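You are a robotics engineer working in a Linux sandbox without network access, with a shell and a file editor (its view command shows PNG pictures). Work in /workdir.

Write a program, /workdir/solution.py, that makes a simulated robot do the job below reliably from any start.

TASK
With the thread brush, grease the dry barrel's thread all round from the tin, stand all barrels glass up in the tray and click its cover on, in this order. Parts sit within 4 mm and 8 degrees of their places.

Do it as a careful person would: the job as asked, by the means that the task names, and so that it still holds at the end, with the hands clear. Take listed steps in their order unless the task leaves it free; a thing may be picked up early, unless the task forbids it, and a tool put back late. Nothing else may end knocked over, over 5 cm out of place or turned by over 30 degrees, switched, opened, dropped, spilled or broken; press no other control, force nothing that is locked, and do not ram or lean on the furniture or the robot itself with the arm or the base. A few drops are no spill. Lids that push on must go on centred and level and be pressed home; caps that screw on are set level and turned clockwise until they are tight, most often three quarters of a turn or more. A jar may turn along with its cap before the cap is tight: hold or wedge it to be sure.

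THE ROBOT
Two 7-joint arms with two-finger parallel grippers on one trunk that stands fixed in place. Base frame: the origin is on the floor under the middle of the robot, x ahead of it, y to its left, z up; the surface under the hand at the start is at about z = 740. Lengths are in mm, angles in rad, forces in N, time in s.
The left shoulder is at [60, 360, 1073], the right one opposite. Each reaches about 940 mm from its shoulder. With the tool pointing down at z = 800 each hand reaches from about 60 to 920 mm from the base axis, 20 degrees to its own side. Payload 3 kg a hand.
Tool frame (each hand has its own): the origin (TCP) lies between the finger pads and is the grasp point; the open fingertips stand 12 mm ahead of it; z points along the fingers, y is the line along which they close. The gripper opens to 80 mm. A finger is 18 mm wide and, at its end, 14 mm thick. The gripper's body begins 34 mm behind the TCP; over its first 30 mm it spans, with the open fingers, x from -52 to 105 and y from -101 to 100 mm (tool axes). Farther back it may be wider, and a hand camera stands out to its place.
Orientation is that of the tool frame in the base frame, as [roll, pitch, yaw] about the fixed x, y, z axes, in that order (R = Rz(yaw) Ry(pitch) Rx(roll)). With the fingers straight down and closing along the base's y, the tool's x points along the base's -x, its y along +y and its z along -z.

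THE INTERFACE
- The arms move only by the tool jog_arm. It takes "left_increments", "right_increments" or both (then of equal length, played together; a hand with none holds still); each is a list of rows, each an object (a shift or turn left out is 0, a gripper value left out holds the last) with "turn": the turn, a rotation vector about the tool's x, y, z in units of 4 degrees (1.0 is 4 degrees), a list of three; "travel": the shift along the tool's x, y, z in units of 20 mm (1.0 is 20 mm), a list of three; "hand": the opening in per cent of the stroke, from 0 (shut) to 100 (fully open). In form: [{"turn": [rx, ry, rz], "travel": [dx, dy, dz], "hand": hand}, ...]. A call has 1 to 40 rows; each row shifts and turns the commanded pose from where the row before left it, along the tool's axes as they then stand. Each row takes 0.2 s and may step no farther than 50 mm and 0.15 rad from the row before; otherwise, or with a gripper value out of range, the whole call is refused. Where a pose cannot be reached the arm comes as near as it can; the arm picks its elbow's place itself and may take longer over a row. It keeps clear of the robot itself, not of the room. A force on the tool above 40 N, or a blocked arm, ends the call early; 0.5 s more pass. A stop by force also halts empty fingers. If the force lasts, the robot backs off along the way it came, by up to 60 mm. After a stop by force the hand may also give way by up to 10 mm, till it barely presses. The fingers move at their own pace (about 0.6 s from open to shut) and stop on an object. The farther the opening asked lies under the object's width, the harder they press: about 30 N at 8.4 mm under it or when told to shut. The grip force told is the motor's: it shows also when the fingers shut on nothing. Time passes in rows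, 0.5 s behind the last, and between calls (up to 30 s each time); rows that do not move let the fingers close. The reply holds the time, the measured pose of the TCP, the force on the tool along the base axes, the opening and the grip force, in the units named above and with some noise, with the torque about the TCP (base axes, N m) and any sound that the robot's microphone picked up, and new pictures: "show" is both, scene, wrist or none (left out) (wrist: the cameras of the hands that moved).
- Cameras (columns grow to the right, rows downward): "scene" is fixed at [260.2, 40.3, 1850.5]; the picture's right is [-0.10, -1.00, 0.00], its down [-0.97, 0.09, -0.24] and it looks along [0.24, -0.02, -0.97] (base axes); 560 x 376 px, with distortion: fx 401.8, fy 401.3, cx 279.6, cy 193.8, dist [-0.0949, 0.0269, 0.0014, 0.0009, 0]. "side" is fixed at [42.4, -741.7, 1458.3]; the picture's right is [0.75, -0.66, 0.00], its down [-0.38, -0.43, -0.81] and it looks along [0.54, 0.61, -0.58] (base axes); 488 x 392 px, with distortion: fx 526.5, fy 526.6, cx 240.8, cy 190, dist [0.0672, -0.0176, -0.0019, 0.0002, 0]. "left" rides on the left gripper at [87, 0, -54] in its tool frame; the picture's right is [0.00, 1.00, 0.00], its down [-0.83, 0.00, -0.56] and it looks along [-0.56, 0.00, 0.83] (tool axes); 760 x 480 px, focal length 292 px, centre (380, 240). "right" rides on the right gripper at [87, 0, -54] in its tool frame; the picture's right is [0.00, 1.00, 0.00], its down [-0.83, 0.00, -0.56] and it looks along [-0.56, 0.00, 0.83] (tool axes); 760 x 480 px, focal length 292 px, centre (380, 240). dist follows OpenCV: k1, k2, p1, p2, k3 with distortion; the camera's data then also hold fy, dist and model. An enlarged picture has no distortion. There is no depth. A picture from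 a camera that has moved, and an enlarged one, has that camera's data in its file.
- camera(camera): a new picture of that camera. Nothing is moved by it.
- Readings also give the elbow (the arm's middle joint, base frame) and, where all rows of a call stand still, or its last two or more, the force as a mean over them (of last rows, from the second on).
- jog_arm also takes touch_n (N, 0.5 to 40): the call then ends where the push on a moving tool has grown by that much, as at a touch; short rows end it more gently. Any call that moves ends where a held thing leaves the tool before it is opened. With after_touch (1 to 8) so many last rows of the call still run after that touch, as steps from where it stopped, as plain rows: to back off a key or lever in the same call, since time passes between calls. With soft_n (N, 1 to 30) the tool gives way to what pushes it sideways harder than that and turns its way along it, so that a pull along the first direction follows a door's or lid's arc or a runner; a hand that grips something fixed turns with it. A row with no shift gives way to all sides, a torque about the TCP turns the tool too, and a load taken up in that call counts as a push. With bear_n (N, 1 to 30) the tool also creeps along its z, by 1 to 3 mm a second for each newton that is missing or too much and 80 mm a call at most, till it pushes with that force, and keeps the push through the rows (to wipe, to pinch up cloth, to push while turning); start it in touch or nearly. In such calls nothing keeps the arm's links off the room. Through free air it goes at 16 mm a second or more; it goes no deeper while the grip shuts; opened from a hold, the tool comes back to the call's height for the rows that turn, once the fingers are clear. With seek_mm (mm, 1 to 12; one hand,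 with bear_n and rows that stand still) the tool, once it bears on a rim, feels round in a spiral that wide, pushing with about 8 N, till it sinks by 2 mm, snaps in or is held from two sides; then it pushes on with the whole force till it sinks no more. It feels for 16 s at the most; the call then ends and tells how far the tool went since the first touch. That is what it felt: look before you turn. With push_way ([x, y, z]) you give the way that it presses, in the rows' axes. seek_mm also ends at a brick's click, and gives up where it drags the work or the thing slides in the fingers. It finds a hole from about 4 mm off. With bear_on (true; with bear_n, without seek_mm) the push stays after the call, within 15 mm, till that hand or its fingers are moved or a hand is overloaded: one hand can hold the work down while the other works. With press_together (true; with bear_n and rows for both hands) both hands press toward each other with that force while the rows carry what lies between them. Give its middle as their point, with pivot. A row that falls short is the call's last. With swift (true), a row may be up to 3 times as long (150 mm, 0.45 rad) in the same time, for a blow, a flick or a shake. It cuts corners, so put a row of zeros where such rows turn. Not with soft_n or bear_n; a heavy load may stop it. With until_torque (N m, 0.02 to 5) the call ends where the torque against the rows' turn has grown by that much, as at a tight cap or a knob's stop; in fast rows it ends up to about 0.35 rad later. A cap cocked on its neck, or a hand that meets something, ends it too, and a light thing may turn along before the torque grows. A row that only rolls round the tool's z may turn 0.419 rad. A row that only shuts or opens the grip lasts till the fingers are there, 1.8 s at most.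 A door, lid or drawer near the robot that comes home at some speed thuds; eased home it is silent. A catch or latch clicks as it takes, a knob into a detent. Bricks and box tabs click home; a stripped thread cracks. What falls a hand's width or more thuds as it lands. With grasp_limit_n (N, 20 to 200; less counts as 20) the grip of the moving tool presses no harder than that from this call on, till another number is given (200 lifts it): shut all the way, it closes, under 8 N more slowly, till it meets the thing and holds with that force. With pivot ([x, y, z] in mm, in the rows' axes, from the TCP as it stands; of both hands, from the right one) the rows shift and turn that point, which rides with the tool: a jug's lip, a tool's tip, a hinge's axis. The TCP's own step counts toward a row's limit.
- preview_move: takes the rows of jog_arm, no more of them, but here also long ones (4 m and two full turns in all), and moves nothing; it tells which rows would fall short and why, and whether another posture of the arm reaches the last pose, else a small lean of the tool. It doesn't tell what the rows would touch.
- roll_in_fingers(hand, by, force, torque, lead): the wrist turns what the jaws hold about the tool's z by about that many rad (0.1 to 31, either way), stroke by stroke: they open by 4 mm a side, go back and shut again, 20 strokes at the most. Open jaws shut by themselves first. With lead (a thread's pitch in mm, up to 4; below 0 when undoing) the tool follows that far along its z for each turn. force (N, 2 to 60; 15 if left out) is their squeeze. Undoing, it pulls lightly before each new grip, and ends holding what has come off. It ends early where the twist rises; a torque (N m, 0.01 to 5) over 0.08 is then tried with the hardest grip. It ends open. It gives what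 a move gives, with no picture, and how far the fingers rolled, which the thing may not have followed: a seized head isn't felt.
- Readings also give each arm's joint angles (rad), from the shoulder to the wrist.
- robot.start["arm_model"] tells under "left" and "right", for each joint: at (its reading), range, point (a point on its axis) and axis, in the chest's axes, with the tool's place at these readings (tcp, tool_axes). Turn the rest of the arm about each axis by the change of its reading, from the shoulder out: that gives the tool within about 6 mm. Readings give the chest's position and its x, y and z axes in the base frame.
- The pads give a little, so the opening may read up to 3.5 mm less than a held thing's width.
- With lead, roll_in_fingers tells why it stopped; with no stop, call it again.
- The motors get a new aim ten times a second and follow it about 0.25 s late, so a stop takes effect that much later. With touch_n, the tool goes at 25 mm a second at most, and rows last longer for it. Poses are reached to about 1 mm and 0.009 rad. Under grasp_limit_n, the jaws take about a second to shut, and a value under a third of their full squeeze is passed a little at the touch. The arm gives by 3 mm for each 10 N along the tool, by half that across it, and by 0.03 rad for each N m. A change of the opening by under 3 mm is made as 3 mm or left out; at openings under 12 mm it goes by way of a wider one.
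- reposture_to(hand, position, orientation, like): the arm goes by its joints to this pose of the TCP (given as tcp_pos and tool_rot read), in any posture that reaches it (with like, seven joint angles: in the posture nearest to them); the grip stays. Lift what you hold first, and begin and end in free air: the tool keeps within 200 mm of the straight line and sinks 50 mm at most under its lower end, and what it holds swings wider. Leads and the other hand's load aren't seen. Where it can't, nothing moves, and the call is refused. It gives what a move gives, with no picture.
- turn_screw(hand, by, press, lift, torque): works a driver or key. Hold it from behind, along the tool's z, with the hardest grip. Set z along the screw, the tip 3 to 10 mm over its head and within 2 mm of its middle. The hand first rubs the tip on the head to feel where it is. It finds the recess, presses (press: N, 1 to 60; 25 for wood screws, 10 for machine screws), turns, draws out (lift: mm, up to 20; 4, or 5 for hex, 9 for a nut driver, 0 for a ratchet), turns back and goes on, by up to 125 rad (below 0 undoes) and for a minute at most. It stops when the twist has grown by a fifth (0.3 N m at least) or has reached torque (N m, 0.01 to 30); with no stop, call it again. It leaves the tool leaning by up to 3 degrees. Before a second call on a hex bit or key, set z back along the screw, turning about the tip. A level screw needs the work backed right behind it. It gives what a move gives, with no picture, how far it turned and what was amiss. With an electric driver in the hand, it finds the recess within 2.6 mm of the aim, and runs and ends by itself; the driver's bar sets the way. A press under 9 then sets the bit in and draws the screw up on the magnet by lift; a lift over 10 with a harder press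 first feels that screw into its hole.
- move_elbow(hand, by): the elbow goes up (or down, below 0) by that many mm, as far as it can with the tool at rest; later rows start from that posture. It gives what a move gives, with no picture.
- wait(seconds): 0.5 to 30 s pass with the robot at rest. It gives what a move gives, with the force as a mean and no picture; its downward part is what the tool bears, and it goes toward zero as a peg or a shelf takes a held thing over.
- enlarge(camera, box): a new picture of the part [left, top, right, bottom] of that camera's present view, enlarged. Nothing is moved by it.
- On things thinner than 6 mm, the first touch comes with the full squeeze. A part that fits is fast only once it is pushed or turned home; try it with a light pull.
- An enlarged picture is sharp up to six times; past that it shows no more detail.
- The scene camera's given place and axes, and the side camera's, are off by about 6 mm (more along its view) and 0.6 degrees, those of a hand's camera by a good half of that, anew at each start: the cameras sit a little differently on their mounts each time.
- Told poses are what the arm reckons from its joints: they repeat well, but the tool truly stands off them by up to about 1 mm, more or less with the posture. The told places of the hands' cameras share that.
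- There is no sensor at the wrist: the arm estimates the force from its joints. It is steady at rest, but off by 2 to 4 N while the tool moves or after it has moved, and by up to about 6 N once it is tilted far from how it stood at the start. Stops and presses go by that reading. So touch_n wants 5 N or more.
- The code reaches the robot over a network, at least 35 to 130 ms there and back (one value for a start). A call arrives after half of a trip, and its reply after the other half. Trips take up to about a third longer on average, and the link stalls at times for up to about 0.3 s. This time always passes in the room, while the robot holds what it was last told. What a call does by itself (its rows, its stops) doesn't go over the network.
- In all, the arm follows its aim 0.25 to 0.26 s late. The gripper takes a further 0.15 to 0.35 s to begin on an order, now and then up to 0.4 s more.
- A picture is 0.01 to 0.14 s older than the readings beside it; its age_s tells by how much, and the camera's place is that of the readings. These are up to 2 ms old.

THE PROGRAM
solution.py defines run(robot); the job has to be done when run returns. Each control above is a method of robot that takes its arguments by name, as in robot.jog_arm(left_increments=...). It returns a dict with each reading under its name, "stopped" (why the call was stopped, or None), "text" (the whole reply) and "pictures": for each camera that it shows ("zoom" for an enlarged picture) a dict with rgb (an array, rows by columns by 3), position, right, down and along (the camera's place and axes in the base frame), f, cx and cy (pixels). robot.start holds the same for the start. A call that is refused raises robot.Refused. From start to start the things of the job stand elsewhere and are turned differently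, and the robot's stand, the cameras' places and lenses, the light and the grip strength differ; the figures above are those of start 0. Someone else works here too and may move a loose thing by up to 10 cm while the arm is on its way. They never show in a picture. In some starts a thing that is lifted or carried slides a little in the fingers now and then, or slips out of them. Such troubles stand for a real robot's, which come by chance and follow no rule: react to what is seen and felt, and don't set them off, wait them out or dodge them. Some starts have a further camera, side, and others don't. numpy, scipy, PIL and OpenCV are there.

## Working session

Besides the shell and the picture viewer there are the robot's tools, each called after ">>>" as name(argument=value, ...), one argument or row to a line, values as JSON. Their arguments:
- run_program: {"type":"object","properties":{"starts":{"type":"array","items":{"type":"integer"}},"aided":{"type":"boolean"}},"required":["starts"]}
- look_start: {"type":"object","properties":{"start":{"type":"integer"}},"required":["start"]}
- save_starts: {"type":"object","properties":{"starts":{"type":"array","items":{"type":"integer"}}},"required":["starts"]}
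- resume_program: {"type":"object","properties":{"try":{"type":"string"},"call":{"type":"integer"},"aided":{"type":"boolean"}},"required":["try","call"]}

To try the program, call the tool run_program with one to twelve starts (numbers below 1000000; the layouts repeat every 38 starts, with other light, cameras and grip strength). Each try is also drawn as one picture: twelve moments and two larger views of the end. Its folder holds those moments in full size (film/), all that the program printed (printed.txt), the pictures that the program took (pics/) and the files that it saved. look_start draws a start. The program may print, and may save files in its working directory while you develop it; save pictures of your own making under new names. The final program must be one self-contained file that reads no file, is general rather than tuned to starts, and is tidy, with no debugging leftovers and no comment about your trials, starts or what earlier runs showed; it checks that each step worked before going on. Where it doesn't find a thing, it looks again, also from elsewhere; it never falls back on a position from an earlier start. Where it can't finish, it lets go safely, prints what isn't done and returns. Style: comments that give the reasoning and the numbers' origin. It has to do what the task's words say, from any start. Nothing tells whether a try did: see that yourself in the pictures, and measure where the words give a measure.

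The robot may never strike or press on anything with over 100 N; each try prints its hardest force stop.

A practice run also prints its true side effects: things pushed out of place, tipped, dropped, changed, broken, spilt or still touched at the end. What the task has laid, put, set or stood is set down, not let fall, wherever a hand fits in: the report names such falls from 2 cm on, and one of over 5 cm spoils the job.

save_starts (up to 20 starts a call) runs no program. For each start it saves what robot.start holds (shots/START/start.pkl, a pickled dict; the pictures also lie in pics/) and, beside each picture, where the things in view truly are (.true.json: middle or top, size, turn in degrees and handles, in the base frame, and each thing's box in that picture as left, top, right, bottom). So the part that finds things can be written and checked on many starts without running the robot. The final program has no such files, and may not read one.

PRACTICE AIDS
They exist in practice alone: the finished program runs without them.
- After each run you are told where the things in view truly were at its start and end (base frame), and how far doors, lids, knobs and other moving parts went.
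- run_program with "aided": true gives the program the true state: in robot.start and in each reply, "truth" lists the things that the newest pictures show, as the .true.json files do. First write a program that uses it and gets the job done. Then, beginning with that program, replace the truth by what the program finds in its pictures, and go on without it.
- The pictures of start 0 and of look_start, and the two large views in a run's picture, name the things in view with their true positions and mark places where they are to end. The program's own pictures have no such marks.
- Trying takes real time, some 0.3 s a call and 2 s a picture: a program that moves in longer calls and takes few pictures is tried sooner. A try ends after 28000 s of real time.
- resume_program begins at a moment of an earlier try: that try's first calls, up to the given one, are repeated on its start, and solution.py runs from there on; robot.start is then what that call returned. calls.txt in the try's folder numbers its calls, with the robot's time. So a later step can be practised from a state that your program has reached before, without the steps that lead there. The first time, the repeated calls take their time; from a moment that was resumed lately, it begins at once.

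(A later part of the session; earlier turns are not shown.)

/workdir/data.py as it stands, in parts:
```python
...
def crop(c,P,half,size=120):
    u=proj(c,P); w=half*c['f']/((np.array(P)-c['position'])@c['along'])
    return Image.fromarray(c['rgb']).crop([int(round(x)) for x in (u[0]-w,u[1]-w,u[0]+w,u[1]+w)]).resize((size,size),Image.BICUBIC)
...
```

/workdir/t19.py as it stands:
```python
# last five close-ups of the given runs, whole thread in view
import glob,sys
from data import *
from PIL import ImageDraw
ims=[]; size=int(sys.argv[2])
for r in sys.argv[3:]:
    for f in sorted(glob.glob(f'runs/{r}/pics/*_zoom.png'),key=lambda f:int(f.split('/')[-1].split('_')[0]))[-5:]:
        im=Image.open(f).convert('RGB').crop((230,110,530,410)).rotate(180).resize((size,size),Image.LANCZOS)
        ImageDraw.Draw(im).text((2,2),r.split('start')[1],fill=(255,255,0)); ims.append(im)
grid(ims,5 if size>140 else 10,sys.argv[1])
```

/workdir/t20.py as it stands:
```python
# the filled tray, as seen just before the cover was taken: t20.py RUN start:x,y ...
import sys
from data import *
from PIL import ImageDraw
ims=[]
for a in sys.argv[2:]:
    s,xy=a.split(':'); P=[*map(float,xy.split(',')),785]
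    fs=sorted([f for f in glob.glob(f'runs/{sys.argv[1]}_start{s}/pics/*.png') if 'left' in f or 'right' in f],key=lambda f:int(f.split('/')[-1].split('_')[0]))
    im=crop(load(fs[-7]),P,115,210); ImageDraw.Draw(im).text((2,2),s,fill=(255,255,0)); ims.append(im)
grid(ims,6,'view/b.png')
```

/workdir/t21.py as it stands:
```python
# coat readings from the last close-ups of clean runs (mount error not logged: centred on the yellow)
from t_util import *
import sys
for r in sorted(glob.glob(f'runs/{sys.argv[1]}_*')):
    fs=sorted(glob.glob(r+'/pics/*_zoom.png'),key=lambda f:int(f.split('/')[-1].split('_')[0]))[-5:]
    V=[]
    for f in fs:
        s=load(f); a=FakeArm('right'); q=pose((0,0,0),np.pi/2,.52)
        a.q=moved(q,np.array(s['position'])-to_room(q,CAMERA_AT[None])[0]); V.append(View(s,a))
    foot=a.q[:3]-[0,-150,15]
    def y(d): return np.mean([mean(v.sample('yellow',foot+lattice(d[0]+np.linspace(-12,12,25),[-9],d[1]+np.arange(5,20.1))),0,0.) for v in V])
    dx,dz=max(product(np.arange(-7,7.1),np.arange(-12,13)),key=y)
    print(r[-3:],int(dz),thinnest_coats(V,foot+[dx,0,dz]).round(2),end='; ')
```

View /workdir/runs/099_start279/film.png

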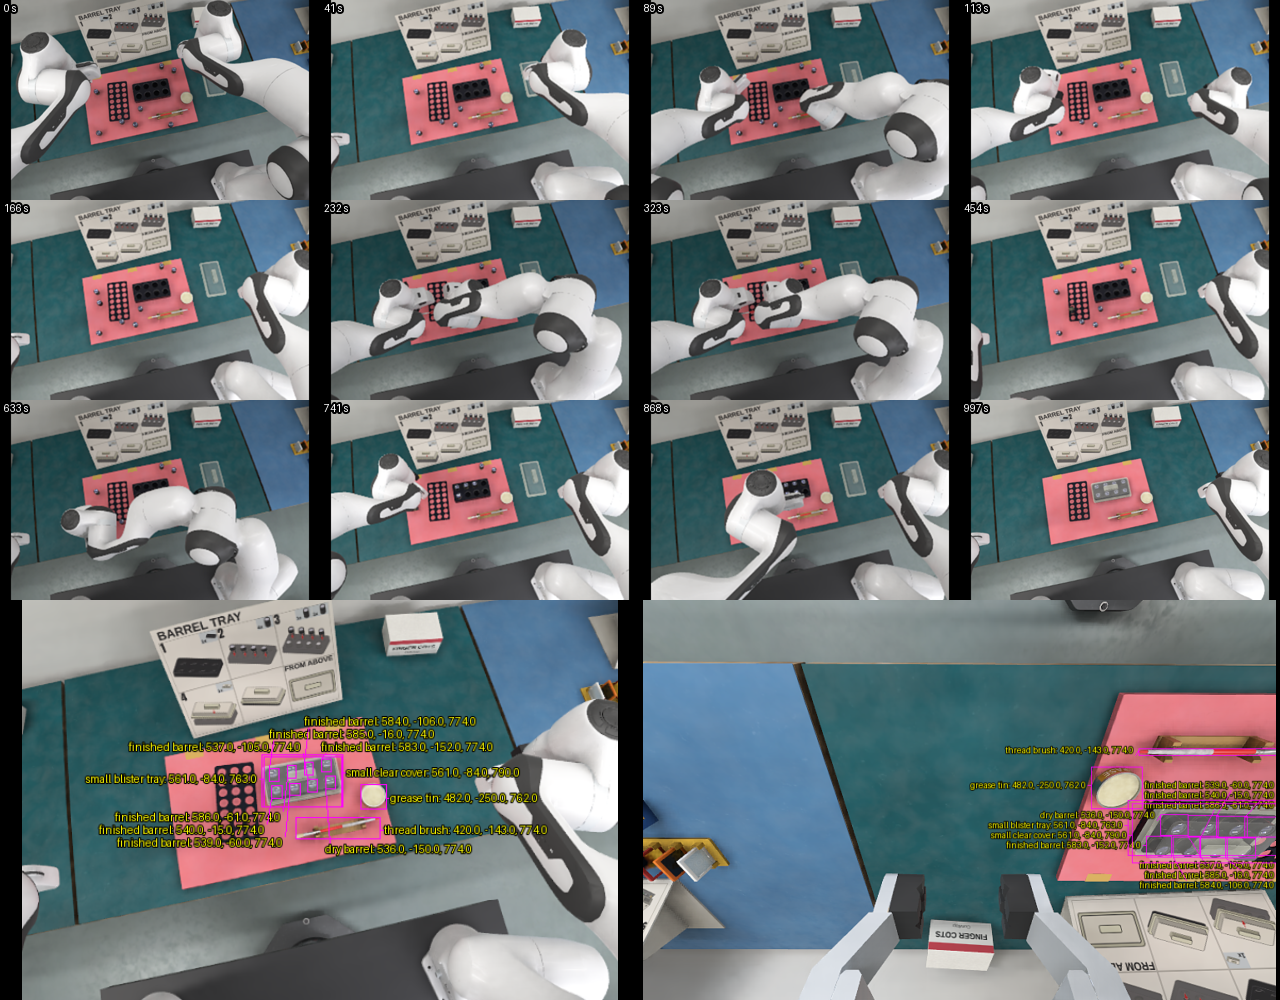

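>>> run_program(
  starts=[282,283,284,285,286,287,288,289,290,291,292,293],
)

```text
start 282: the program ran to its end; ended at 673 s after 336 calls; force stops 0; side effects: none; picture: runs/100_start282/film.png
truly, at the start (base frame, mm): thread brush middle [570.0, -195.0, 774.0], turned 90.0 degrees; dry barrel middle [576.0, 62.0, 770.0], turned -69.0 degrees; small blister tray middle [736.0, -143.0, 763.0], turned 90.0 degrees; finished barrel middle [587.0, -44.0, 770.0], turned -68.0 degrees; finished barrel middle [645.0, -45.0, 770.0], turned 54.0 degrees; finished barrel middle [710.0, 3.0, 770.0], turned -96.0 degrees; finished barrel middle [806.0, 175.0, 770.0], turned -113.0 degrees; finished barrel middle [827.0, -51.0, 770.0], turned -131.0 degrees; finished barrel middle [854.0, 11.0, 770.0], turned -105.0 degrees; finished barrel middle [624.0, 156.0, 770.0], turned -177.0 degrees; small clear cover middle [738.0, -517.0, 762.0], turned -14.0 degrees; grease tin middle [630.0, -250.0, 762.0], turned -102.0 degrees; lot hole plate middle [725.0, 65.0, 754.0], turned -94.0 degrees
truly, at the end (base frame, mm): thread brush middle [571.0, -195.0, 774.0], turned 89.0 degrees; dry barrel middle [715.0, -73.0, 774.0], turned -73.0 degrees; small blister tray middle [737.0, -142.0, 763.0], turned 90.0 degrees; finished barrel middle [760.0, -74.0, 774.0], turned -91.0 degrees; finished barrel middle [759.0, -164.0, 774.0], turned 79.0 degrees; finished barrel middle [759.0, -209.0, 774.0], turned -98.0 degrees; finished barrel middle [714.0, -119.0, 774.0], turned -113.0 degrees; finished barrel middle [714.0, -208.0, 774.0], turned 180.0 degrees; finished barrel middle [715.0, -163.0, 774.0], turned -127.0 degrees; finished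 barrel middle [759.0, -118.0, 774.0], turned 167.0 degrees; small clear cover middle [737.0, -142.0, 790.0], turned 90.0 degrees; grease tin middle [630.0, -250.0, 762.0], turned -102.0 degrees
Starting over from a fresh look: a barrel is not where it was
The job is done.

start 283: the program ran to its end; ended at 930 s after 457 calls; force stops 0; side effects: none; picture: runs/100_start283/film.png
truly, at the start (base frame, mm): thread brush middle [570.0, -195.0, 774.0], turned 90.0 degrees; dry barrel middle [563.0, 107.0, 770.0], turned 53.0 degrees; small blister tray middle [722.0, -136.0, 763.0], turned 168.0 degrees; finished barrel middle [795.0, -5.0, 770.0], turned -23.0 degrees; finished barrel middle [714.0, 174.0, 770.0], turned -177.0 degrees; finished barrel middle [569.0, -32.0, 770.0], turned -165.0 degrees; finished barrel middle [709.0, -23.0, 770.0], turned -51.0 degrees; finished barrel middle [527.0, 22.0, 770.0], turned -16.0 degrees; finished barrel middle [797.0, 160.0, 770.0], turned -30.0 degrees; finished barrel middle [845.0, -8.0, 770.0], turned 44.0 degrees; small clear cover middle [705.0, -540.0, 762.0], turned 25.0 degrees; grease tin middle [640.0, -285.0, 762.0], turned -90.0 degrees; lot hole plate middle [725.0, 65.0, 754.0], turned -94.0 degrees
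truly, at the end (base frame, mm): thread brush middle [571.0, -195.0, 774.0], turned 90.0 degrees; finished barrel middle [653.0, -146.0, 774.0], turned -55.0 degrees; small blister tray middle [724.0, -138.0, 763.0], turned 168.0 degrees; finished barrel middle [742.0, -165.0, 774.0], turned -19.0 degrees; finished barrel middle [706.0, -111.0, 774.0], turned -161.0 degrees; finished barrel middle [787.0, -173.0, 774.0], turned 176.0 degrees; finished barrel middle [752.0, -120.0, 774.0], turned -82.0 degrees; finished barrel middle [796.0, -130.0, 774.0], turned -37.0 degrees; finished barrel middle [698.0, -156.0, 774.0], turned 135.0 degrees; dry barrel middle [663.0, -102.0, 774.0], turned 33.0 degrees; small clear cover middle [724.0, -138.0, 790.0], turned -12.0 degrees; grease tin middle [640.0, -285.0, 762.0], turned -90.0 degrees
Starting over from a fresh look: the brush does not touch the thread
Starting over from a fresh look: the cover has been moved
The job is done.

start 284: the program ran to its end; ended at 1011 s after 498 calls; force stops 0; side effects: none; picture: runs/100_start284/film.png
truly, at the start (base frame, mm): thread brush middle [570.0, -245.0, 774.0], turned 90.0 degrees; dry barrel middle [668.0, -127.0, 770.0], turned -71.0 degrees; small blister tray middle [758.0, -252.0, 763.0], turned 90.0 degrees; finished barrel middle [852.0, -156.0, 770.0], turned 57.0 degrees; finished barrel middle [774.0, -100.0, 770.0], turned -159.0 degrees; finished barrel middle [855.0, 112.0, 770.0], turned -27.0 degrees; finished barrel middle [672.0, 115.0, 770.0], turned 10.0 degrees; finished barrel middle [824.0, -78.0, 770.0], turned -95.0 degrees; finished barrel middle [587.0, -22.0, 770.0], turned 5.0 degrees; finished barrel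 middle [756.0, 120.0, 770.0], turned -134.0 degrees; small clear cover middle [802.0, -552.0, 762.0], turned 141.0 degrees; grease tin middle [647.0, -315.0, 762.0], turned -80.0 degrees; lot hole plate middle [725.0, 15.0, 754.0], turned -94.0 degrees
truly, at the end (base frame, mm): thread brush middle [571.0, -245.0, 774.0], turned 90.0 degrees; finished barrel middle [736.0, -187.0, 774.0], turned 180.0 degrees; small blister tray middle [758.0, -254.0, 763.0], turned 91.0 degrees; finished barrel middle [736.0, -233.0, 774.0], turned 91.0 degrees; finished barrel middle [737.0, -322.0, 774.0], turned -136.0 degrees; finished barrel middle [781.0, -277.0, 774.0], turned 2.0 degrees; finished barrel middle [736.0, -278.0, 774.0], turned -79.0 degrees; finished barrel middle [781.0, -232.0, 774.0], turned 0.0 degrees; finished barrel middle [782.0, -321.0, 774.0], turned -128.0 degrees; dry barrel middle [781.0, -185.0, 774.0], turned -29.0 degrees; small clear cover middle [758.0, -254.0, 790.0], turned -89.0 degrees; grease tin middle [647.0, -315.0, 762.0], turned -80.0 degrees
Starting over from a fresh look: the left arm did not get there (stopped in row 3 (left hand): the held thing left the tool; the commanded pose is now the measured one)
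Starting over from a fresh look: the left arm did not get there (stopped in row 8 (left hand): the held thing left the tool; the commanded pose is now the measured one)
Starting over from a fresh look: a barrel is not where it was
The job is done.

start 285: the program ran to its end; ended at 593 s after 308 calls; force stops 0; side effects: none; picture: runs/100_start285/film.png
truly, at the start (base frame, mm): thread brush middle [520.0, -195.0, 774.0], turned 90.0 degrees; dry barrel middle [545.0, 46.0, 770.0], turned -79.0 degrees; small blister tray middle [686.0, -136.0, 763.0], turned 9.0 degrees; finished barrel middle [621.0, 192.0, 770.0], turned 149.0 degrees; finished barrel middle [576.0, -26.0, 770.0], turned -30.0 degrees; finished barrel middle [723.0, -31.0, 770.0], turned -87.0 degrees; finished barrel middle [723.0, 189.0, 770.0], turned 9.0 degrees; finished barrel middle [506.0, -57.0, 770.0], turned 3.0 degrees; finished barrel middle [800.0, 157.0, 770.0], turned 36.0 degrees; finished barrel middle [637.0, -32.0, 770.0], turned -126.0 degrees; small clear cover middle [702.0, -517.0, 762.0], turned -79.0 degrees; grease tin middle [659.0, -253.0, 762.0], turned -81.0 degrees; lot hole plate middle [653.0, 85.0, 754.0], turned -80.0 degrees
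truly, at the end (base frame, mm): thread brush middle [520.0, -193.0, 774.0], turned 90.0 degrees; finished barrel middle [749.0, -103.0, 774.0], turned -18.0 degrees; small blister tray middle [685.0, -136.0, 763.0], turned 9.0 degrees; finished barrel middle [704.0, -109.0, 774.0], turned 118.0 degrees; finished barrel middle [755.0, -148.0, 774.0], turned -16.0 degrees; finished barrel middle [615.0, -123.0, 774.0], turned -106.0 degrees; finished barrel middle [667.0, -162.0, 774.0], turned 27.0 degrees; finished barrel middle [620.0, -168.0, 774.0], turned 45.0 degrees; finished barrel middle [710.0, -155.0, 774.0], turned -134.0 degrees; dry barrel middle [661.0, -118.0, 774.0], turned -81.0 degrees; small clear cover middle [685.0, -136.0, 790.0], turned -171.0 degrees; grease tin middle [659.0, -253.0, 762.0], turned -81.0 degrees
The job is done.

start 286: the program ran to its end; ended at 900 s after 424 calls; force stops 0; side effects: none; picture: runs/100_start286/film.png
truly, at the start (base frame, mm): thread brush middle [570.0, -195.0, 774.0], turned 90.0 degrees; dry barrel middle [558.0, -19.0, 770.0], turned -160.0 degrees; small blister tray middle [738.0, -118.0, 763.0], turned -92.0 degrees; finished barrel middle [515.0, -100.0, 770.0], turned -130.0 degrees; finished barrel middle [625.0, -92.0, 770.0], turned -53.0 degrees; finished barrel middle [734.0, -264.0, 770.0], turned 65.0 degrees; finished barrel middle [562.0, 47.0, 770.0], turned 32.0 degrees; finished barrel middle [835.0, -37.0, 770.0], turned -54.0 degrees; finished barrel middle [780.0, 157.0, 770.0], turned 127.0 degrees; finished barrel middle [644.0, -28.0, 770.0], turned -41.0 degrees; small clear cover middle [898.0, -517.0, 762.0], turned -133.0 degrees; lot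 hole plate middle [725.0, 65.0, 754.0], turned -94.0 degrees; grease tin middle [635.0, -282.0, 762.0], turned -106.0 degrees
truly, at the end (base frame, mm): thread brush middle [571.0, -194.0, 774.0], turned 90.0 degrees; finished barrel middle [761.0, -186.0, 774.0], turned -40.0 degrees; small blister tray middle [739.0, -118.0, 763.0], turned -91.0 degrees; finished barrel middle [763.0, -49.0, 774.0], turned -157.0 degrees; finished barrel middle [762.0, -141.0, 774.0], turned -46.0 degrees; finished barrel middle [718.0, -95.0, 774.0], turned 71.0 degrees; finished barrel middle [763.0, -95.0, 774.0], turned 23.0 degrees; finished barrel middle [716.0, -187.0, 774.0], turned 149.0 degrees; finished barrel middle [717.0, -141.0, 774.0], turned 143.0 degrees; dry barrel middle [719.0, -49.0, 774.0], turned -97.0 degrees; small clear cover middle [739.0, -118.0, 790.0], turned -91.0 degrees; grease tin middle [635.0, -281.0, 762.0], turned -106.0 degrees
Starting over from a fresh look: a barrel is not where it was
Starting over from a fresh look: the left arm did not get there (stopped in row 5 (left hand): the held thing left the tool; the commanded pose is now the measured one)
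Starting over from a fresh look: the left arm did not get there (stopped in row 5 (left hand): the held thing left the tool; the commanded pose is now the measured one)
The job is done.

start 287: the program ran to its end; ended at 1162 s after 561 calls; force stops 0; side effects: none; picture: runs/100_start287/film.png
truly, at the start (base frame, mm): thread brush middle [520.0, -95.0, 774.0], turned 90.0 degrees; dry barrel middle [612.0, -53.0, 770.0], turned -19.0 degrees; small blister tray middle [722.0, -47.0, 763.0], turned -93.0 degrees; finished barrel middle [722.0, 78.0, 770.0], turned 47.0 degrees; finished barrel middle [624.0, 23.0, 770.0], turned -123.0 degrees; finished barrel middle [523.0, 250.0, 770.0], turned 142.0 degrees; finished barrel middle [653.0, 271.0, 770.0], turned 57.0 degrees; finished barrel middle [525.0, 96.0, 770.0], turned -118.0 degrees; finished barrel middle [584.0, -110.0, 770.0], turned 65.0 degrees; finished barrel middle [525.0, 145.0, 770.0], turned -127.0 degrees; small clear cover middle [685.0, -346.0, 762.0], turned 15.0 degrees; lot hole plate middle [675.0, 165.0, 754.0], turned -94.0 degrees; grease tin middle [690.0, -198.0, 762.0], turned -88.0 degrees
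truly, at the end (base frame, mm): thread brush middle [520.0, -94.0, 774.0], turned 90.0 degrees; finished barrel middle [742.0, -116.0, 774.0], turned 66.0 degrees; small blister tray middle [722.0, -48.0, 763.0], turned -93.0 degrees; finished barrel middle [695.0, -113.0, 774.0], turned 85.0 degrees; finished barrel middle [700.0, -24.0, 774.0], turned -108.0 degrees; finished barrel middle [746.0, -25.0, 774.0], turned 115.0 degrees; finished barrel middle [698.0, -69.0, 774.0], turned 47.0 degrees; finished barrel middle [703.0, 21.0, 774.0], turned -162.0 degrees; finished barrel middle [745.0, -70.0, 774.0], turned -152.0 degrees; dry barrel middle [747.0, 19.0, 774.0], turned -36.0 degrees; small clear cover middle [722.0, -48.0, 790.0], turned 87.0 degrees
Starting over from a fresh look: the thread is not greased all round
Starting over from a fresh look: the thread is not greased all round
The job is done.

start 288: the program ran to its end; ended at 618 s after 321 calls; force stops 0; side effects: none; picture: runs/100_start288/film.png
truly, at the start (base frame, mm): thread brush middle [470.0, -145.0, 774.0], turned 90.0 degrees; dry barrel middle [690.0, -243.0, 770.0], turned -109.0 degrees; small blister tray middle [641.0, -73.0, 763.0], turned -93.0 degrees; finished barrel middle [439.0, -79.0, 770.0], turned 83.0 degrees; finished barrel middle [556.0, -116.0, 770.0], turned -172.0 degrees; finished barrel middle [508.0, -73.0, 770.0], turned 80.0 degrees; finished barrel middle [715.0, 207.0, 770.0], turned -89.0 degrees; finished barrel middle [586.0, 217.0, 770.0], turned 47.0 degrees; finished barrel middle [667.0, 211.0, 770.0], turned -15.0 degrees; finished barrel middle [539.0, -18.0, 770.0], turned 66.0 degrees; small clear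 cover middle [625.0, -385.0, 762.0], turned 3.0 degrees; grease tin middle [609.0, -241.0, 762.0], turned -80.0 degrees; lot hole plate middle [625.0, 115.0, 754.0], turned -94.0 degrees
truly, at the end (base frame, mm): thread brush middle [471.0, -145.0, 774.0], turned 90.0 degrees; finished barrel middle [661.0, -143.0, 774.0], turned -127.0 degrees; small blister tray middle [641.0, -73.0, 763.0], turned -93.0 degrees; finished barrel middle [665.0, -52.0, 774.0], turned 31.0 degrees; finished barrel middle [623.0, -5.0, 774.0], turned 40.0 degrees; finished barrel middle [615.0, -140.0, 774.0], turned -95.0 degrees; finished barrel middle [620.0, -50.0, 774.0], turned 48.0 degrees; finished barrel middle [619.0, -96.0, 774.0], turned -25.0 degrees; finished barrel middle [663.0, -97.0, 774.0], turned 67.0 degrees; dry barrel middle [667.0, -7.0, 774.0], turned -73.0 degrees; small clear cover middle [641.0, -73.0, 790.0], turned 87.0 degrees; grease tin middle [609.0, -241.0, 762.0], turned -80.0 degrees
The job is done.

start 289: the program ran to its end; ended at 691 s after 336 calls; force stops 0; side effects: none; picture: runs/100_start289/film.png
truly, at the start (base frame, mm): thread brush middle [470.0, -95.0, 774.0], turned 90.0 degrees; dry barrel middle [477.0, 269.0, 770.0], turned 47.0 degrees; small blister tray middle [680.0, -123.0, 763.0], turned -66.0 degrees; finished barrel middle [705.0, 279.0, 770.0], turned 168.0 degrees; finished barrel middle [406.0, 25.0, 770.0], turned -87.0 degrees; finished barrel middle [412.0, -108.0, 770.0], turned -159.0 degrees; finished barrel middle [563.0, -40.0, 770.0], turned 162.0 degrees; finished barrel middle [475.0, 198.0, 770.0], turned 31.0 degrees; finished barrel middle [646.0, 23.0,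 770.0], turned -23.0 degrees; finished barrel middle [629.0, 262.0, 770.0], turned -172.0 degrees; small clear cover middle [566.0, -388.0, 762.0], turned -114.0 degrees; lot hole plate middle [625.0, 165.0, 754.0], turned -94.0 degrees; grease tin middle [542.0, -176.0, 762.0], turned -101.0 degrees
truly, at the end (base frame, mm): thread brush middle [469.0, -97.0, 774.0], turned 90.0 degrees; finished barrel middle [729.0, -176.0, 774.0], turned -120.0 degrees; small blister tray middle [680.0, -123.0, 763.0], turned -66.0 degrees; finished barrel middle [668.0, -152.0, 774.0], turned -151.0 degrees; finished barrel middle [691.0, -93.0, 774.0], turned -141.0 degrees; finished barrel middle [688.0, -192.0, 774.0], turned -171.0 degrees; finished barrel middle [710.0, -133.0, 774.0], turned 28.0 degrees; finished barrel middle [651.0, -111.0, 774.0], turned -18.0 degrees; finished barrel middle [631.0, -70.0, 774.0], turned -140.0 degrees; dry barrel middle [673.0, -53.0, 774.0], turned 25.0 degrees; small clear cover middle [680.0, -123.0, 790.0], turned -66.0 degrees; grease tin middle [542.0, -176.0, 762.0], turned -101.0 degrees
Starting over from a fresh look: a barrel is not where it was
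The job is done.

start 290: the program ran to its end; ended at 1047 s after 505 calls; force stops 0; side effects: none; picture: runs/100_start290/film.png
truly, at the start (base frame, mm): thread brush middle [570.0, -195.0, 774.0], turned 90.0 degrees; dry barrel middle [611.0, -34.0, 770.0], turned -80.0 degrees; small blister tray middle [776.0, -196.0, 763.0], turned -100.0 degrees; finished barrel middle [672.0, -48.0, 770.0], turned -117.0 degrees; finished barrel middle [746.0, 159.0, 770.0], turned 87.0 degrees; finished barrel middle [608.0, -89.0, 770.0], turned 171.0 degrees; finished barrel middle [548.0, 31.0, 770.0], turned -94.0 degrees; finished barrel middle [663.0, 161.0, 770.0], turned 98.0 degrees; finished barrel middle [830.0, 66.0, 770.0], turned -44.0 degrees; finished barrel middle [798.0, 171.0, 770.0], turned -96.0 degrees; small clear cover middle [769.0, -470.0, 762.0], turned -26.0 degrees; grease tin middle [651.0, -181.0, 762.0], turned -90.0 degrees; lot hole plate middle [716.0, 63.0, 754.0], turned -95.0 degrees
truly, at the end (base frame, mm): thread brush middle [570.0, -194.0, 774.0], turned 89.0 degrees; finished barrel middle [778.0, -257.0, 774.0], turned -127.0 degrees; small blister tray middle [768.0, -186.0, 763.0], turned -100.0 degrees; finished barrel middle [741.0, -203.0, 774.0], turned 175.0 degrees; finished barrel middle [787.0, -212.0, 774.0], turned 177.0 degrees; finished barrel middle [794.0, -167.0, 774.0], turned -113.0 degrees; finished barrel middle [757.0, -116.0, 774.0], turned 45.0 degrees; finished barrel middle [733.0, -248.0, 774.0], turned 33.0 degrees; finished barrel middle [751.0, -160.0, 774.0], turned -89.0 degrees; dry barrel middle [802.0, -123.0, 774.0], turned -70.0 degrees; small clear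 cover middle [768.0, -186.0, 790.0], turned 80.0 degrees
Starting over from a fresh look: a barrel is not where it was
Starting over from a fresh look: the thread is not greased all round
Starting over from a fresh look: the tray has been moved
The job is done.

start 291: the program ran to its end; ended at 999 s after 446 calls; force stops 0; side effects: none; picture: runs/100_start291/film.png
truly, at the start (base frame, mm): thread brush middle [470.0, -145.0, 774.0], turned 90.0 degrees; dry barrel middle [608.0, 211.0, 770.0], turned 166.0 degrees; small blister tray middle [671.0, -83.0, 763.0], turned 74.0 degrees; finished barrel middle [541.0, 22.0, 770.0], turned -47.0 degrees; finished barrel middle [465.0, 165.0, 770.0], turned -4.0 degrees; finished barrel middle [565.0, -131.0, 770.0], turned -104.0 degrees; finished barrel middle [751.0, 216.0, 770.0], turned 163.0 degrees; finished barrel middle [417.0, 21.0, 770.0], turned -8.0 degrees; finished barrel middle [467.0, 63.0, 770.0], turned -23.0 degrees; finished barrel middle [541.0, -69.0, 770.0], turned 129.0 degrees; small clear cover middle [531.0, -406.0, 762.0], turned -1.0 degrees; grease tin middle [545.0, -224.0, 762.0], turned -85.0 degrees; lot hole plate middle [625.0, 115.0, 754.0], turned -94.0 degrees; tray leaflet middle [898.0, -133.0, 873.0], turned -89.0 degrees
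truly, at the end (base frame, mm): thread brush middle [471.0, -143.0, 774.0], turned 90.0 degrees; finished barrel middle [666.0, -9.0, 774.0], turned -72.0 degrees; small blister tray middle [671.0, -81.0, 763.0], turned 74.0 degrees; finished barrel middle [657.0, -53.0, 774.0], turned -40.0 degrees; finished barrel middle [644.0, -97.0, 774.0], turned -120.0 degrees; finished barrel middle [632.0, -141.0, 774.0], turned 153.0 degrees; finished barrel middle [698.0, -65.0, 774.0], turned -26.0 degrees; finished barrel middle [686.0, -108.0, 774.0], turned -47.0 degrees; finished barrel middle [674.0, -153.0, 774.0], turned 116.0 degrees; dry barrel middle [710.0, -23.0, 774.0], turned -165.0 degrees; small clear cover middle [671.0, -81.0, 790.0], turned 74.0 degrees; grease tin middle [546.0, -221.0, 762.0], turned -85.0 degrees
Starting over from a fresh look: the left arm did not get there (stopped in row 12 (left hand): the held thing left the tool; the commanded pose is now the measured one)
Starting over from a fresh look: the left arm did not get there (stopped in row 24 (left hand): the held thing left the tool; the commanded pose is now the measured one)
Starting over from a fresh look: a barrel has been stood on its glass
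The job is done.

start 292: the program ran to its end; ended at 588 s after 300 calls; force stops 0; side effects: none; picture: runs/100_start292/film.png
truly, at the start (base frame, mm): thread brush middle [520.0, -195.0, 774.0], turned 90.0 degrees; dry barrel middle [593.0, -189.0, 770.0], turned -103.0 degrees; small blister tray middle [712.0, -193.0, 763.0], turned -90.0 degrees; finished barrel middle [439.0, -189.0, 758.0], turned -1.0 degrees; finished barrel middle [594.0, -120.0, 770.0], turned -6.0 degrees; finished barrel middle [698.0, -48.0, 770.0], turned 34.0 degrees; finished barrel middle [538.0, 90.0, 770.0], turned -178.0 degrees; finished barrel middle [529.0, -18.0, 770.0], turned -171.0 degrees; finished barrel middle [527.0, 151.0, 770.0], turned 154.0 degrees; finished barrel middle [732.0, 156.0, 770.0], turned 53.0 degrees; small clear cover middle [702.0, -470.0, 762.0], turned 177.0 degrees; lot hole plate middle [675.0, 65.0, 754.0], turned -94.0 degrees; grease tin middle [580.0, -283.0, 762.0], turned -105.0 degrees; tray leaflet middle [958.0, -65.0, 873.0], turned -89.0 degrees
truly, at the end (base frame, mm): thread brush middle [520.0, -194.0, 774.0], turned 90.0 degrees; finished barrel middle [734.0, -261.0, 774.0], turned 162.0 degrees; small blister tray middle [712.0, -193.0, 763.0], turned -90.0 degrees; finished barrel middle [735.0, -126.0, 774.0], turned -5.0 degrees; finished barrel middle [691.0, -171.0, 774.0], turned -12.0 degrees; finished barrel middle [690.0, -261.0, 774.0], turned 10.0 degrees; finished barrel middle [735.0, -216.0, 774.0], turned -179.0 degrees; finished barrel middle [736.0, -170.0, 774.0], turned 138.0 degrees; finished barrel middle [692.0, -216.0, 774.0], turned 148.0 degrees; dry barrel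 middle [690.0, -126.0, 774.0], turned -95.0 degrees; small clear cover middle [712.0, -193.0, 790.0], turned -90.0 degrees; grease tin middle [580.0, -283.0, 762.0], turned -105.0 degrees
The job is done.

start 293: the program ran to its end; ended at 1057 s after 513 calls; force stops 0; side effects: none; picture: runs/100_start293/film.png
truly, at the start (base frame, mm): thread brush middle [470.0, -145.0, 774.0], turned 90.0 degrees; dry barrel middle [699.0, -243.0, 770.0], turned 14.0 degrees; small blister tray middle [642.0, -114.0, 763.0], turned -90.0 degrees; finished barrel middle [541.0, -138.0, 770.0], turned -19.0 degrees; finished barrel middle [446.0, 78.0, 770.0], turned -152.0 degrees; finished barrel middle [539.0, -48.0, 770.0], turned 135.0 degrees; finished barrel middle [726.0, -116.0, 770.0], turned 158.0 degrees; finished barrel middle [580.0, 219.0, 770.0], turned -72.0 degrees; finished barrel middle [489.0, 133.0, 770.0], turned -3.0 degrees; finished barrel middle [746.0, -16.0, 770.0], turned -59.0 degrees; small clear cover middle [651.0, -437.0, 762.0], turned -143.0 degrees; grease tin middle [530.0, -240.0, 762.0], turned -95.0 degrees; lot hole plate middle [625.0, 115.0, 754.0], turned -94.0 degrees
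truly, at the end (base frame, mm): thread brush middle [469.0, -144.0, 774.0], turned 90.0 degrees; dry barrel middle [665.0, -180.0, 774.0], turned 5.0 degrees; small blister tray middle [641.0, -113.0, 763.0], turned -89.0 degrees; finished barrel middle [618.0, -46.0, 774.0], turned 28.0 degrees; finished barrel middle [665.0, -90.0, 774.0], turned -169.0 degrees; finished barrel middle [662.0, -44.0, 774.0], turned -120.0 degrees; finished barrel middle [619.0, -137.0, 774.0], turned -169.0 degrees; finished barrel middle [619.0, -91.0, 774.0], turned -100.0 degrees; finished barrel middle [664.0, -134.0, 774.0], turned -24.0 degrees; finished barrel middle [619.0, -181.0, 774.0], turned -38.0 degrees; small clear cover middle [641.0, -113.0, 790.0], turned -89.0 degrees; grease tin middle [530.0, -240.0, 762.0], turned -95.0 degrees
Starting over from a fresh look: the thread is not greased all round
Starting over from a fresh look: the left arm did not get there (stopped in row 11 (left hand): the held thing left the tool; the commanded pose is now the measured one)
Starting over from a fresh look: the right arm did not get there (stopped in row 6 (left hand): the held thing left the tool; the commanded pose is now the measured one)
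The job is done.
```

```bash
cd /workdir; python3 t21.py 100; echo; python3 t19.py view/a.png 130 $(for s in $(seq 282 293); do echo 100_start$s; done); python3 t20.py 100 282:737,-142 283:724,-138 284:758,-254 285:685,-136 286:739,-118 287:722,-48 288:641,-73 289:680,-123 290:768,-186 291:671,-81 292:712,-193 293:641,-113; ls runs/100_start287/film | tail -5; python3 - <<'EOF'
from PIL import Image, ImageDraw
W=Image.new('RGB',(4*400,3*300))
for k,s in enumerate(range(282,294)):
    im=Image.open(f'runs/100_start{s}/film.png').convert('RGB'); w,h=im.size
    t=im.crop((3*w//4,400,w,600)).resize((400,250),Image.LANCZOS)
    W.paste(t,((k%4)*400,(k//4)*300+20)); ImageDraw.Draw(W).text(((k%4)*400+4,(k//4)*300+4),str(s),fill='yellow')
W.save('view/c.png')
EOF
grep -c "left the tool" runs/100_start*/printed.txt | tr '\n' ' '; cmp solution.py runs/100_start293/solution.py && echo same
```

```text
282 4 [0.94 0.93]; 283 2 [0.86 0.83]; 284 -1 [0.91 0.89]; 285 3 [0.95 0.89]; 286 4 [0.89 0.91]; 287 0 [0.85 0.9 ]; 288 -1 [0.9  0.88]; 289 2 [0.87 0.85]; 290 -1 [0.97 0.96]; 291 -2 [0.93 0.82]; 292 3 [0.89 0.89]; 293 2 [0.93 0.88]; 
07_497s.png
08_710s.png
09_875s.png
10_1029s.png
11_1162s.png
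runs/100_start282/printed.txt:0 runs/100_start283/printed.txt:0 runs/100_start284/printed.txt:2 runs/100_start285/printed.txt:0 runs/100_start286/printed.txt:2 runs/100_start287/printed.txt:0 runs/100_start288/printed.txt:0 runs/100_start289/printed.txt:0 runs/100_start290/printed.txt:0 runs/100_start291/printed.txt:2 runs/100_start292/printed.txt:0 runs/100_start293/printed.txt:2 same
```

View /workdir/view/a.png

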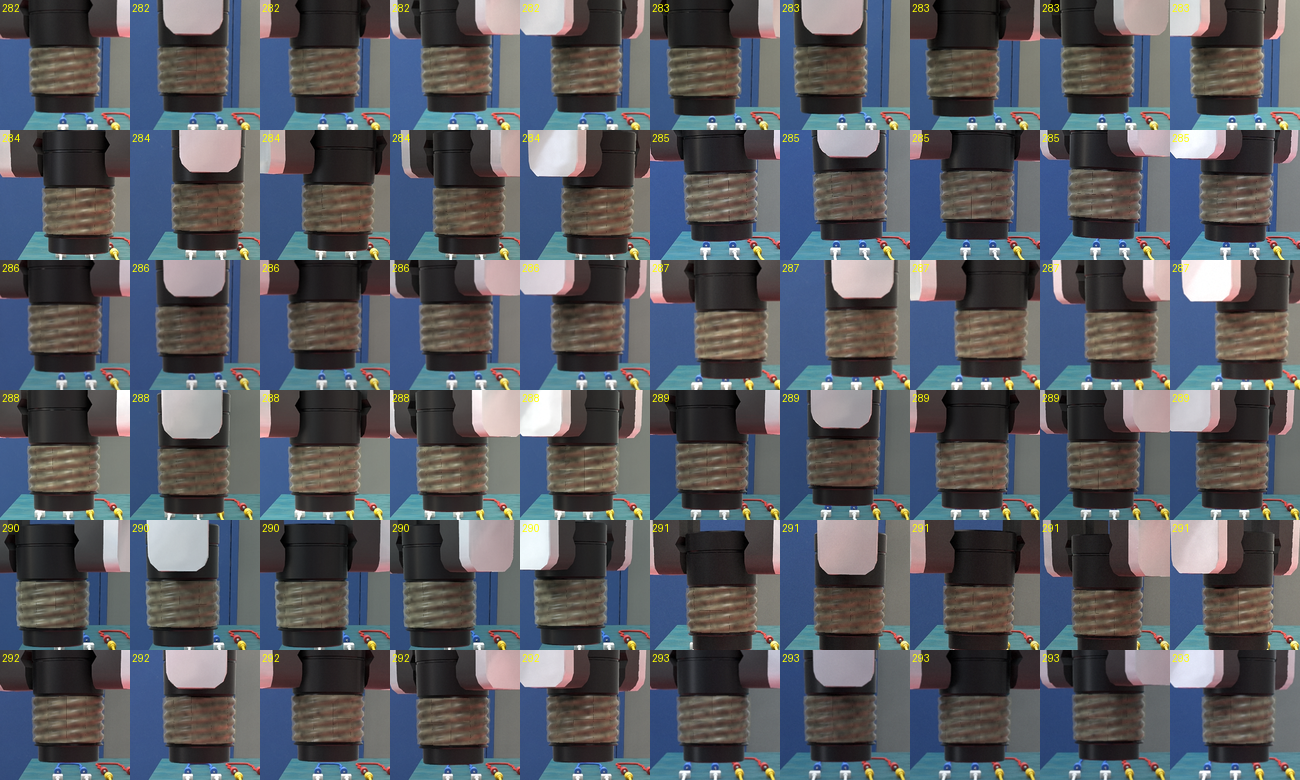

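View /workdir/view/b.png

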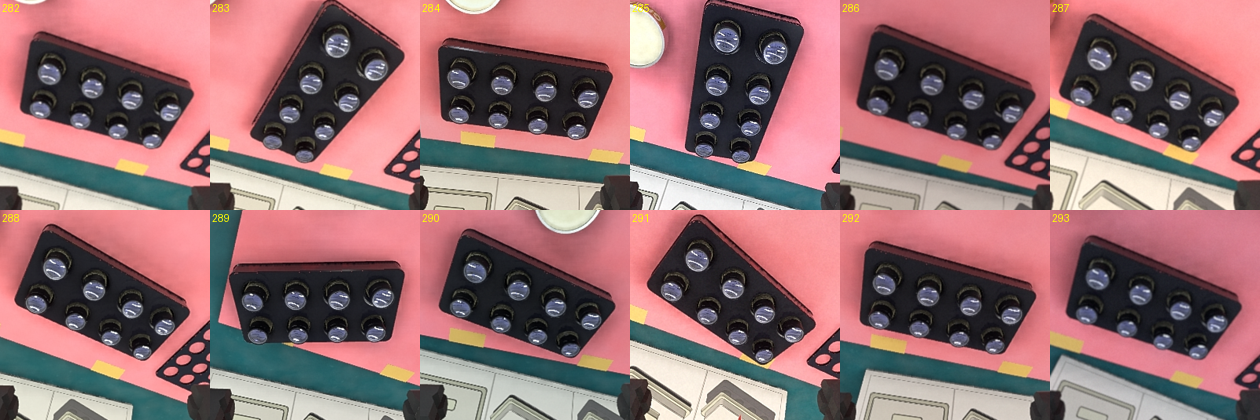

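View /workdir/view/c.png

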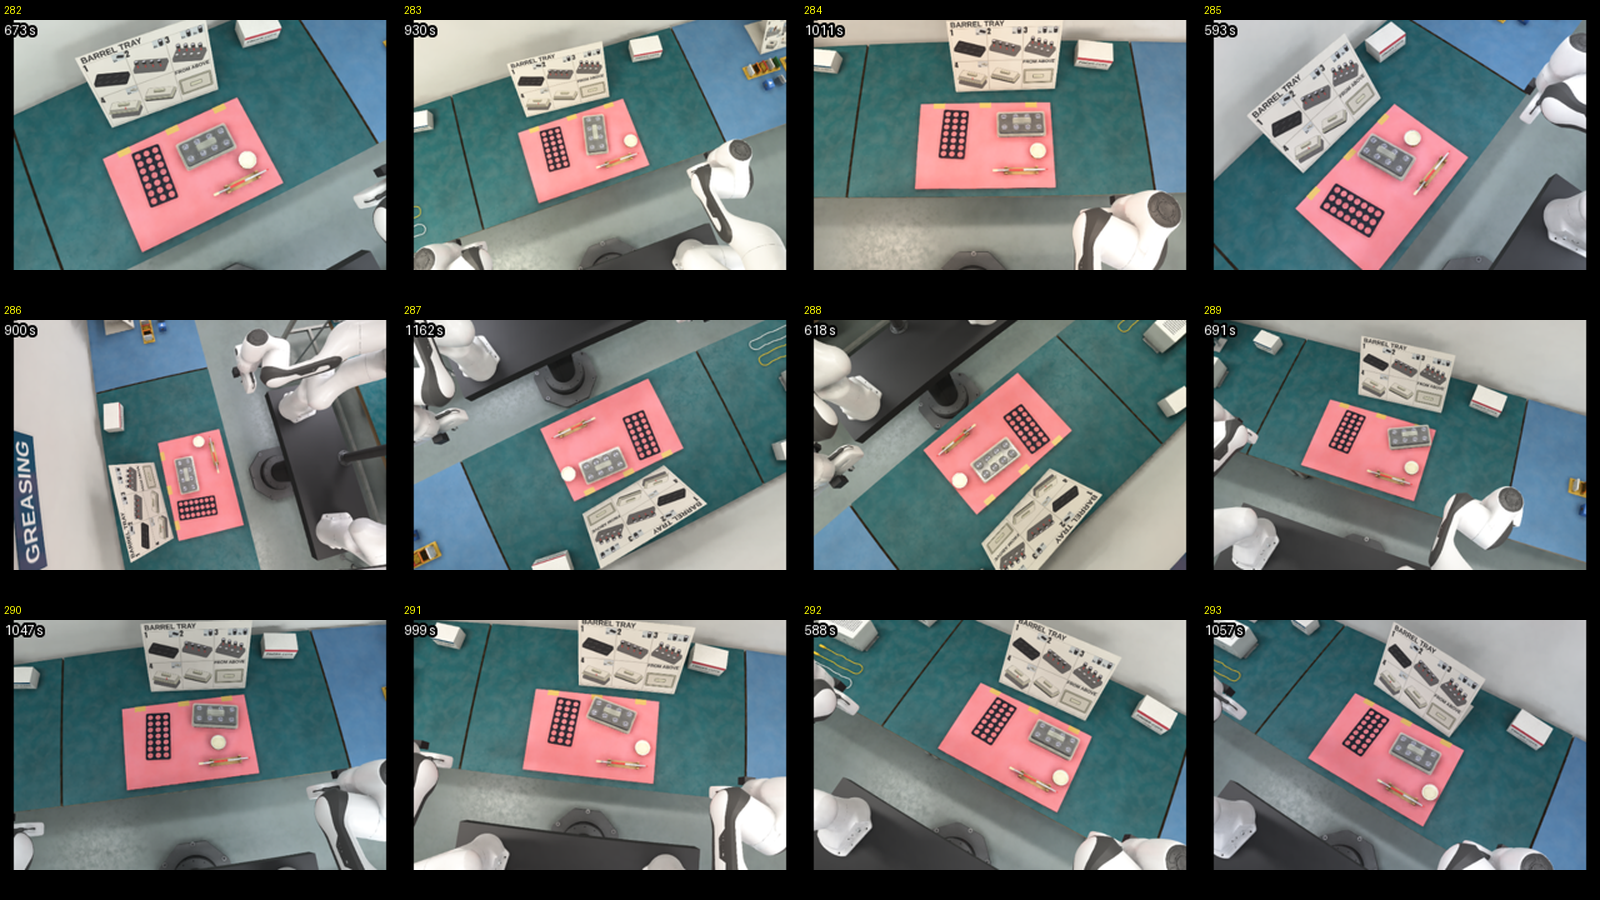

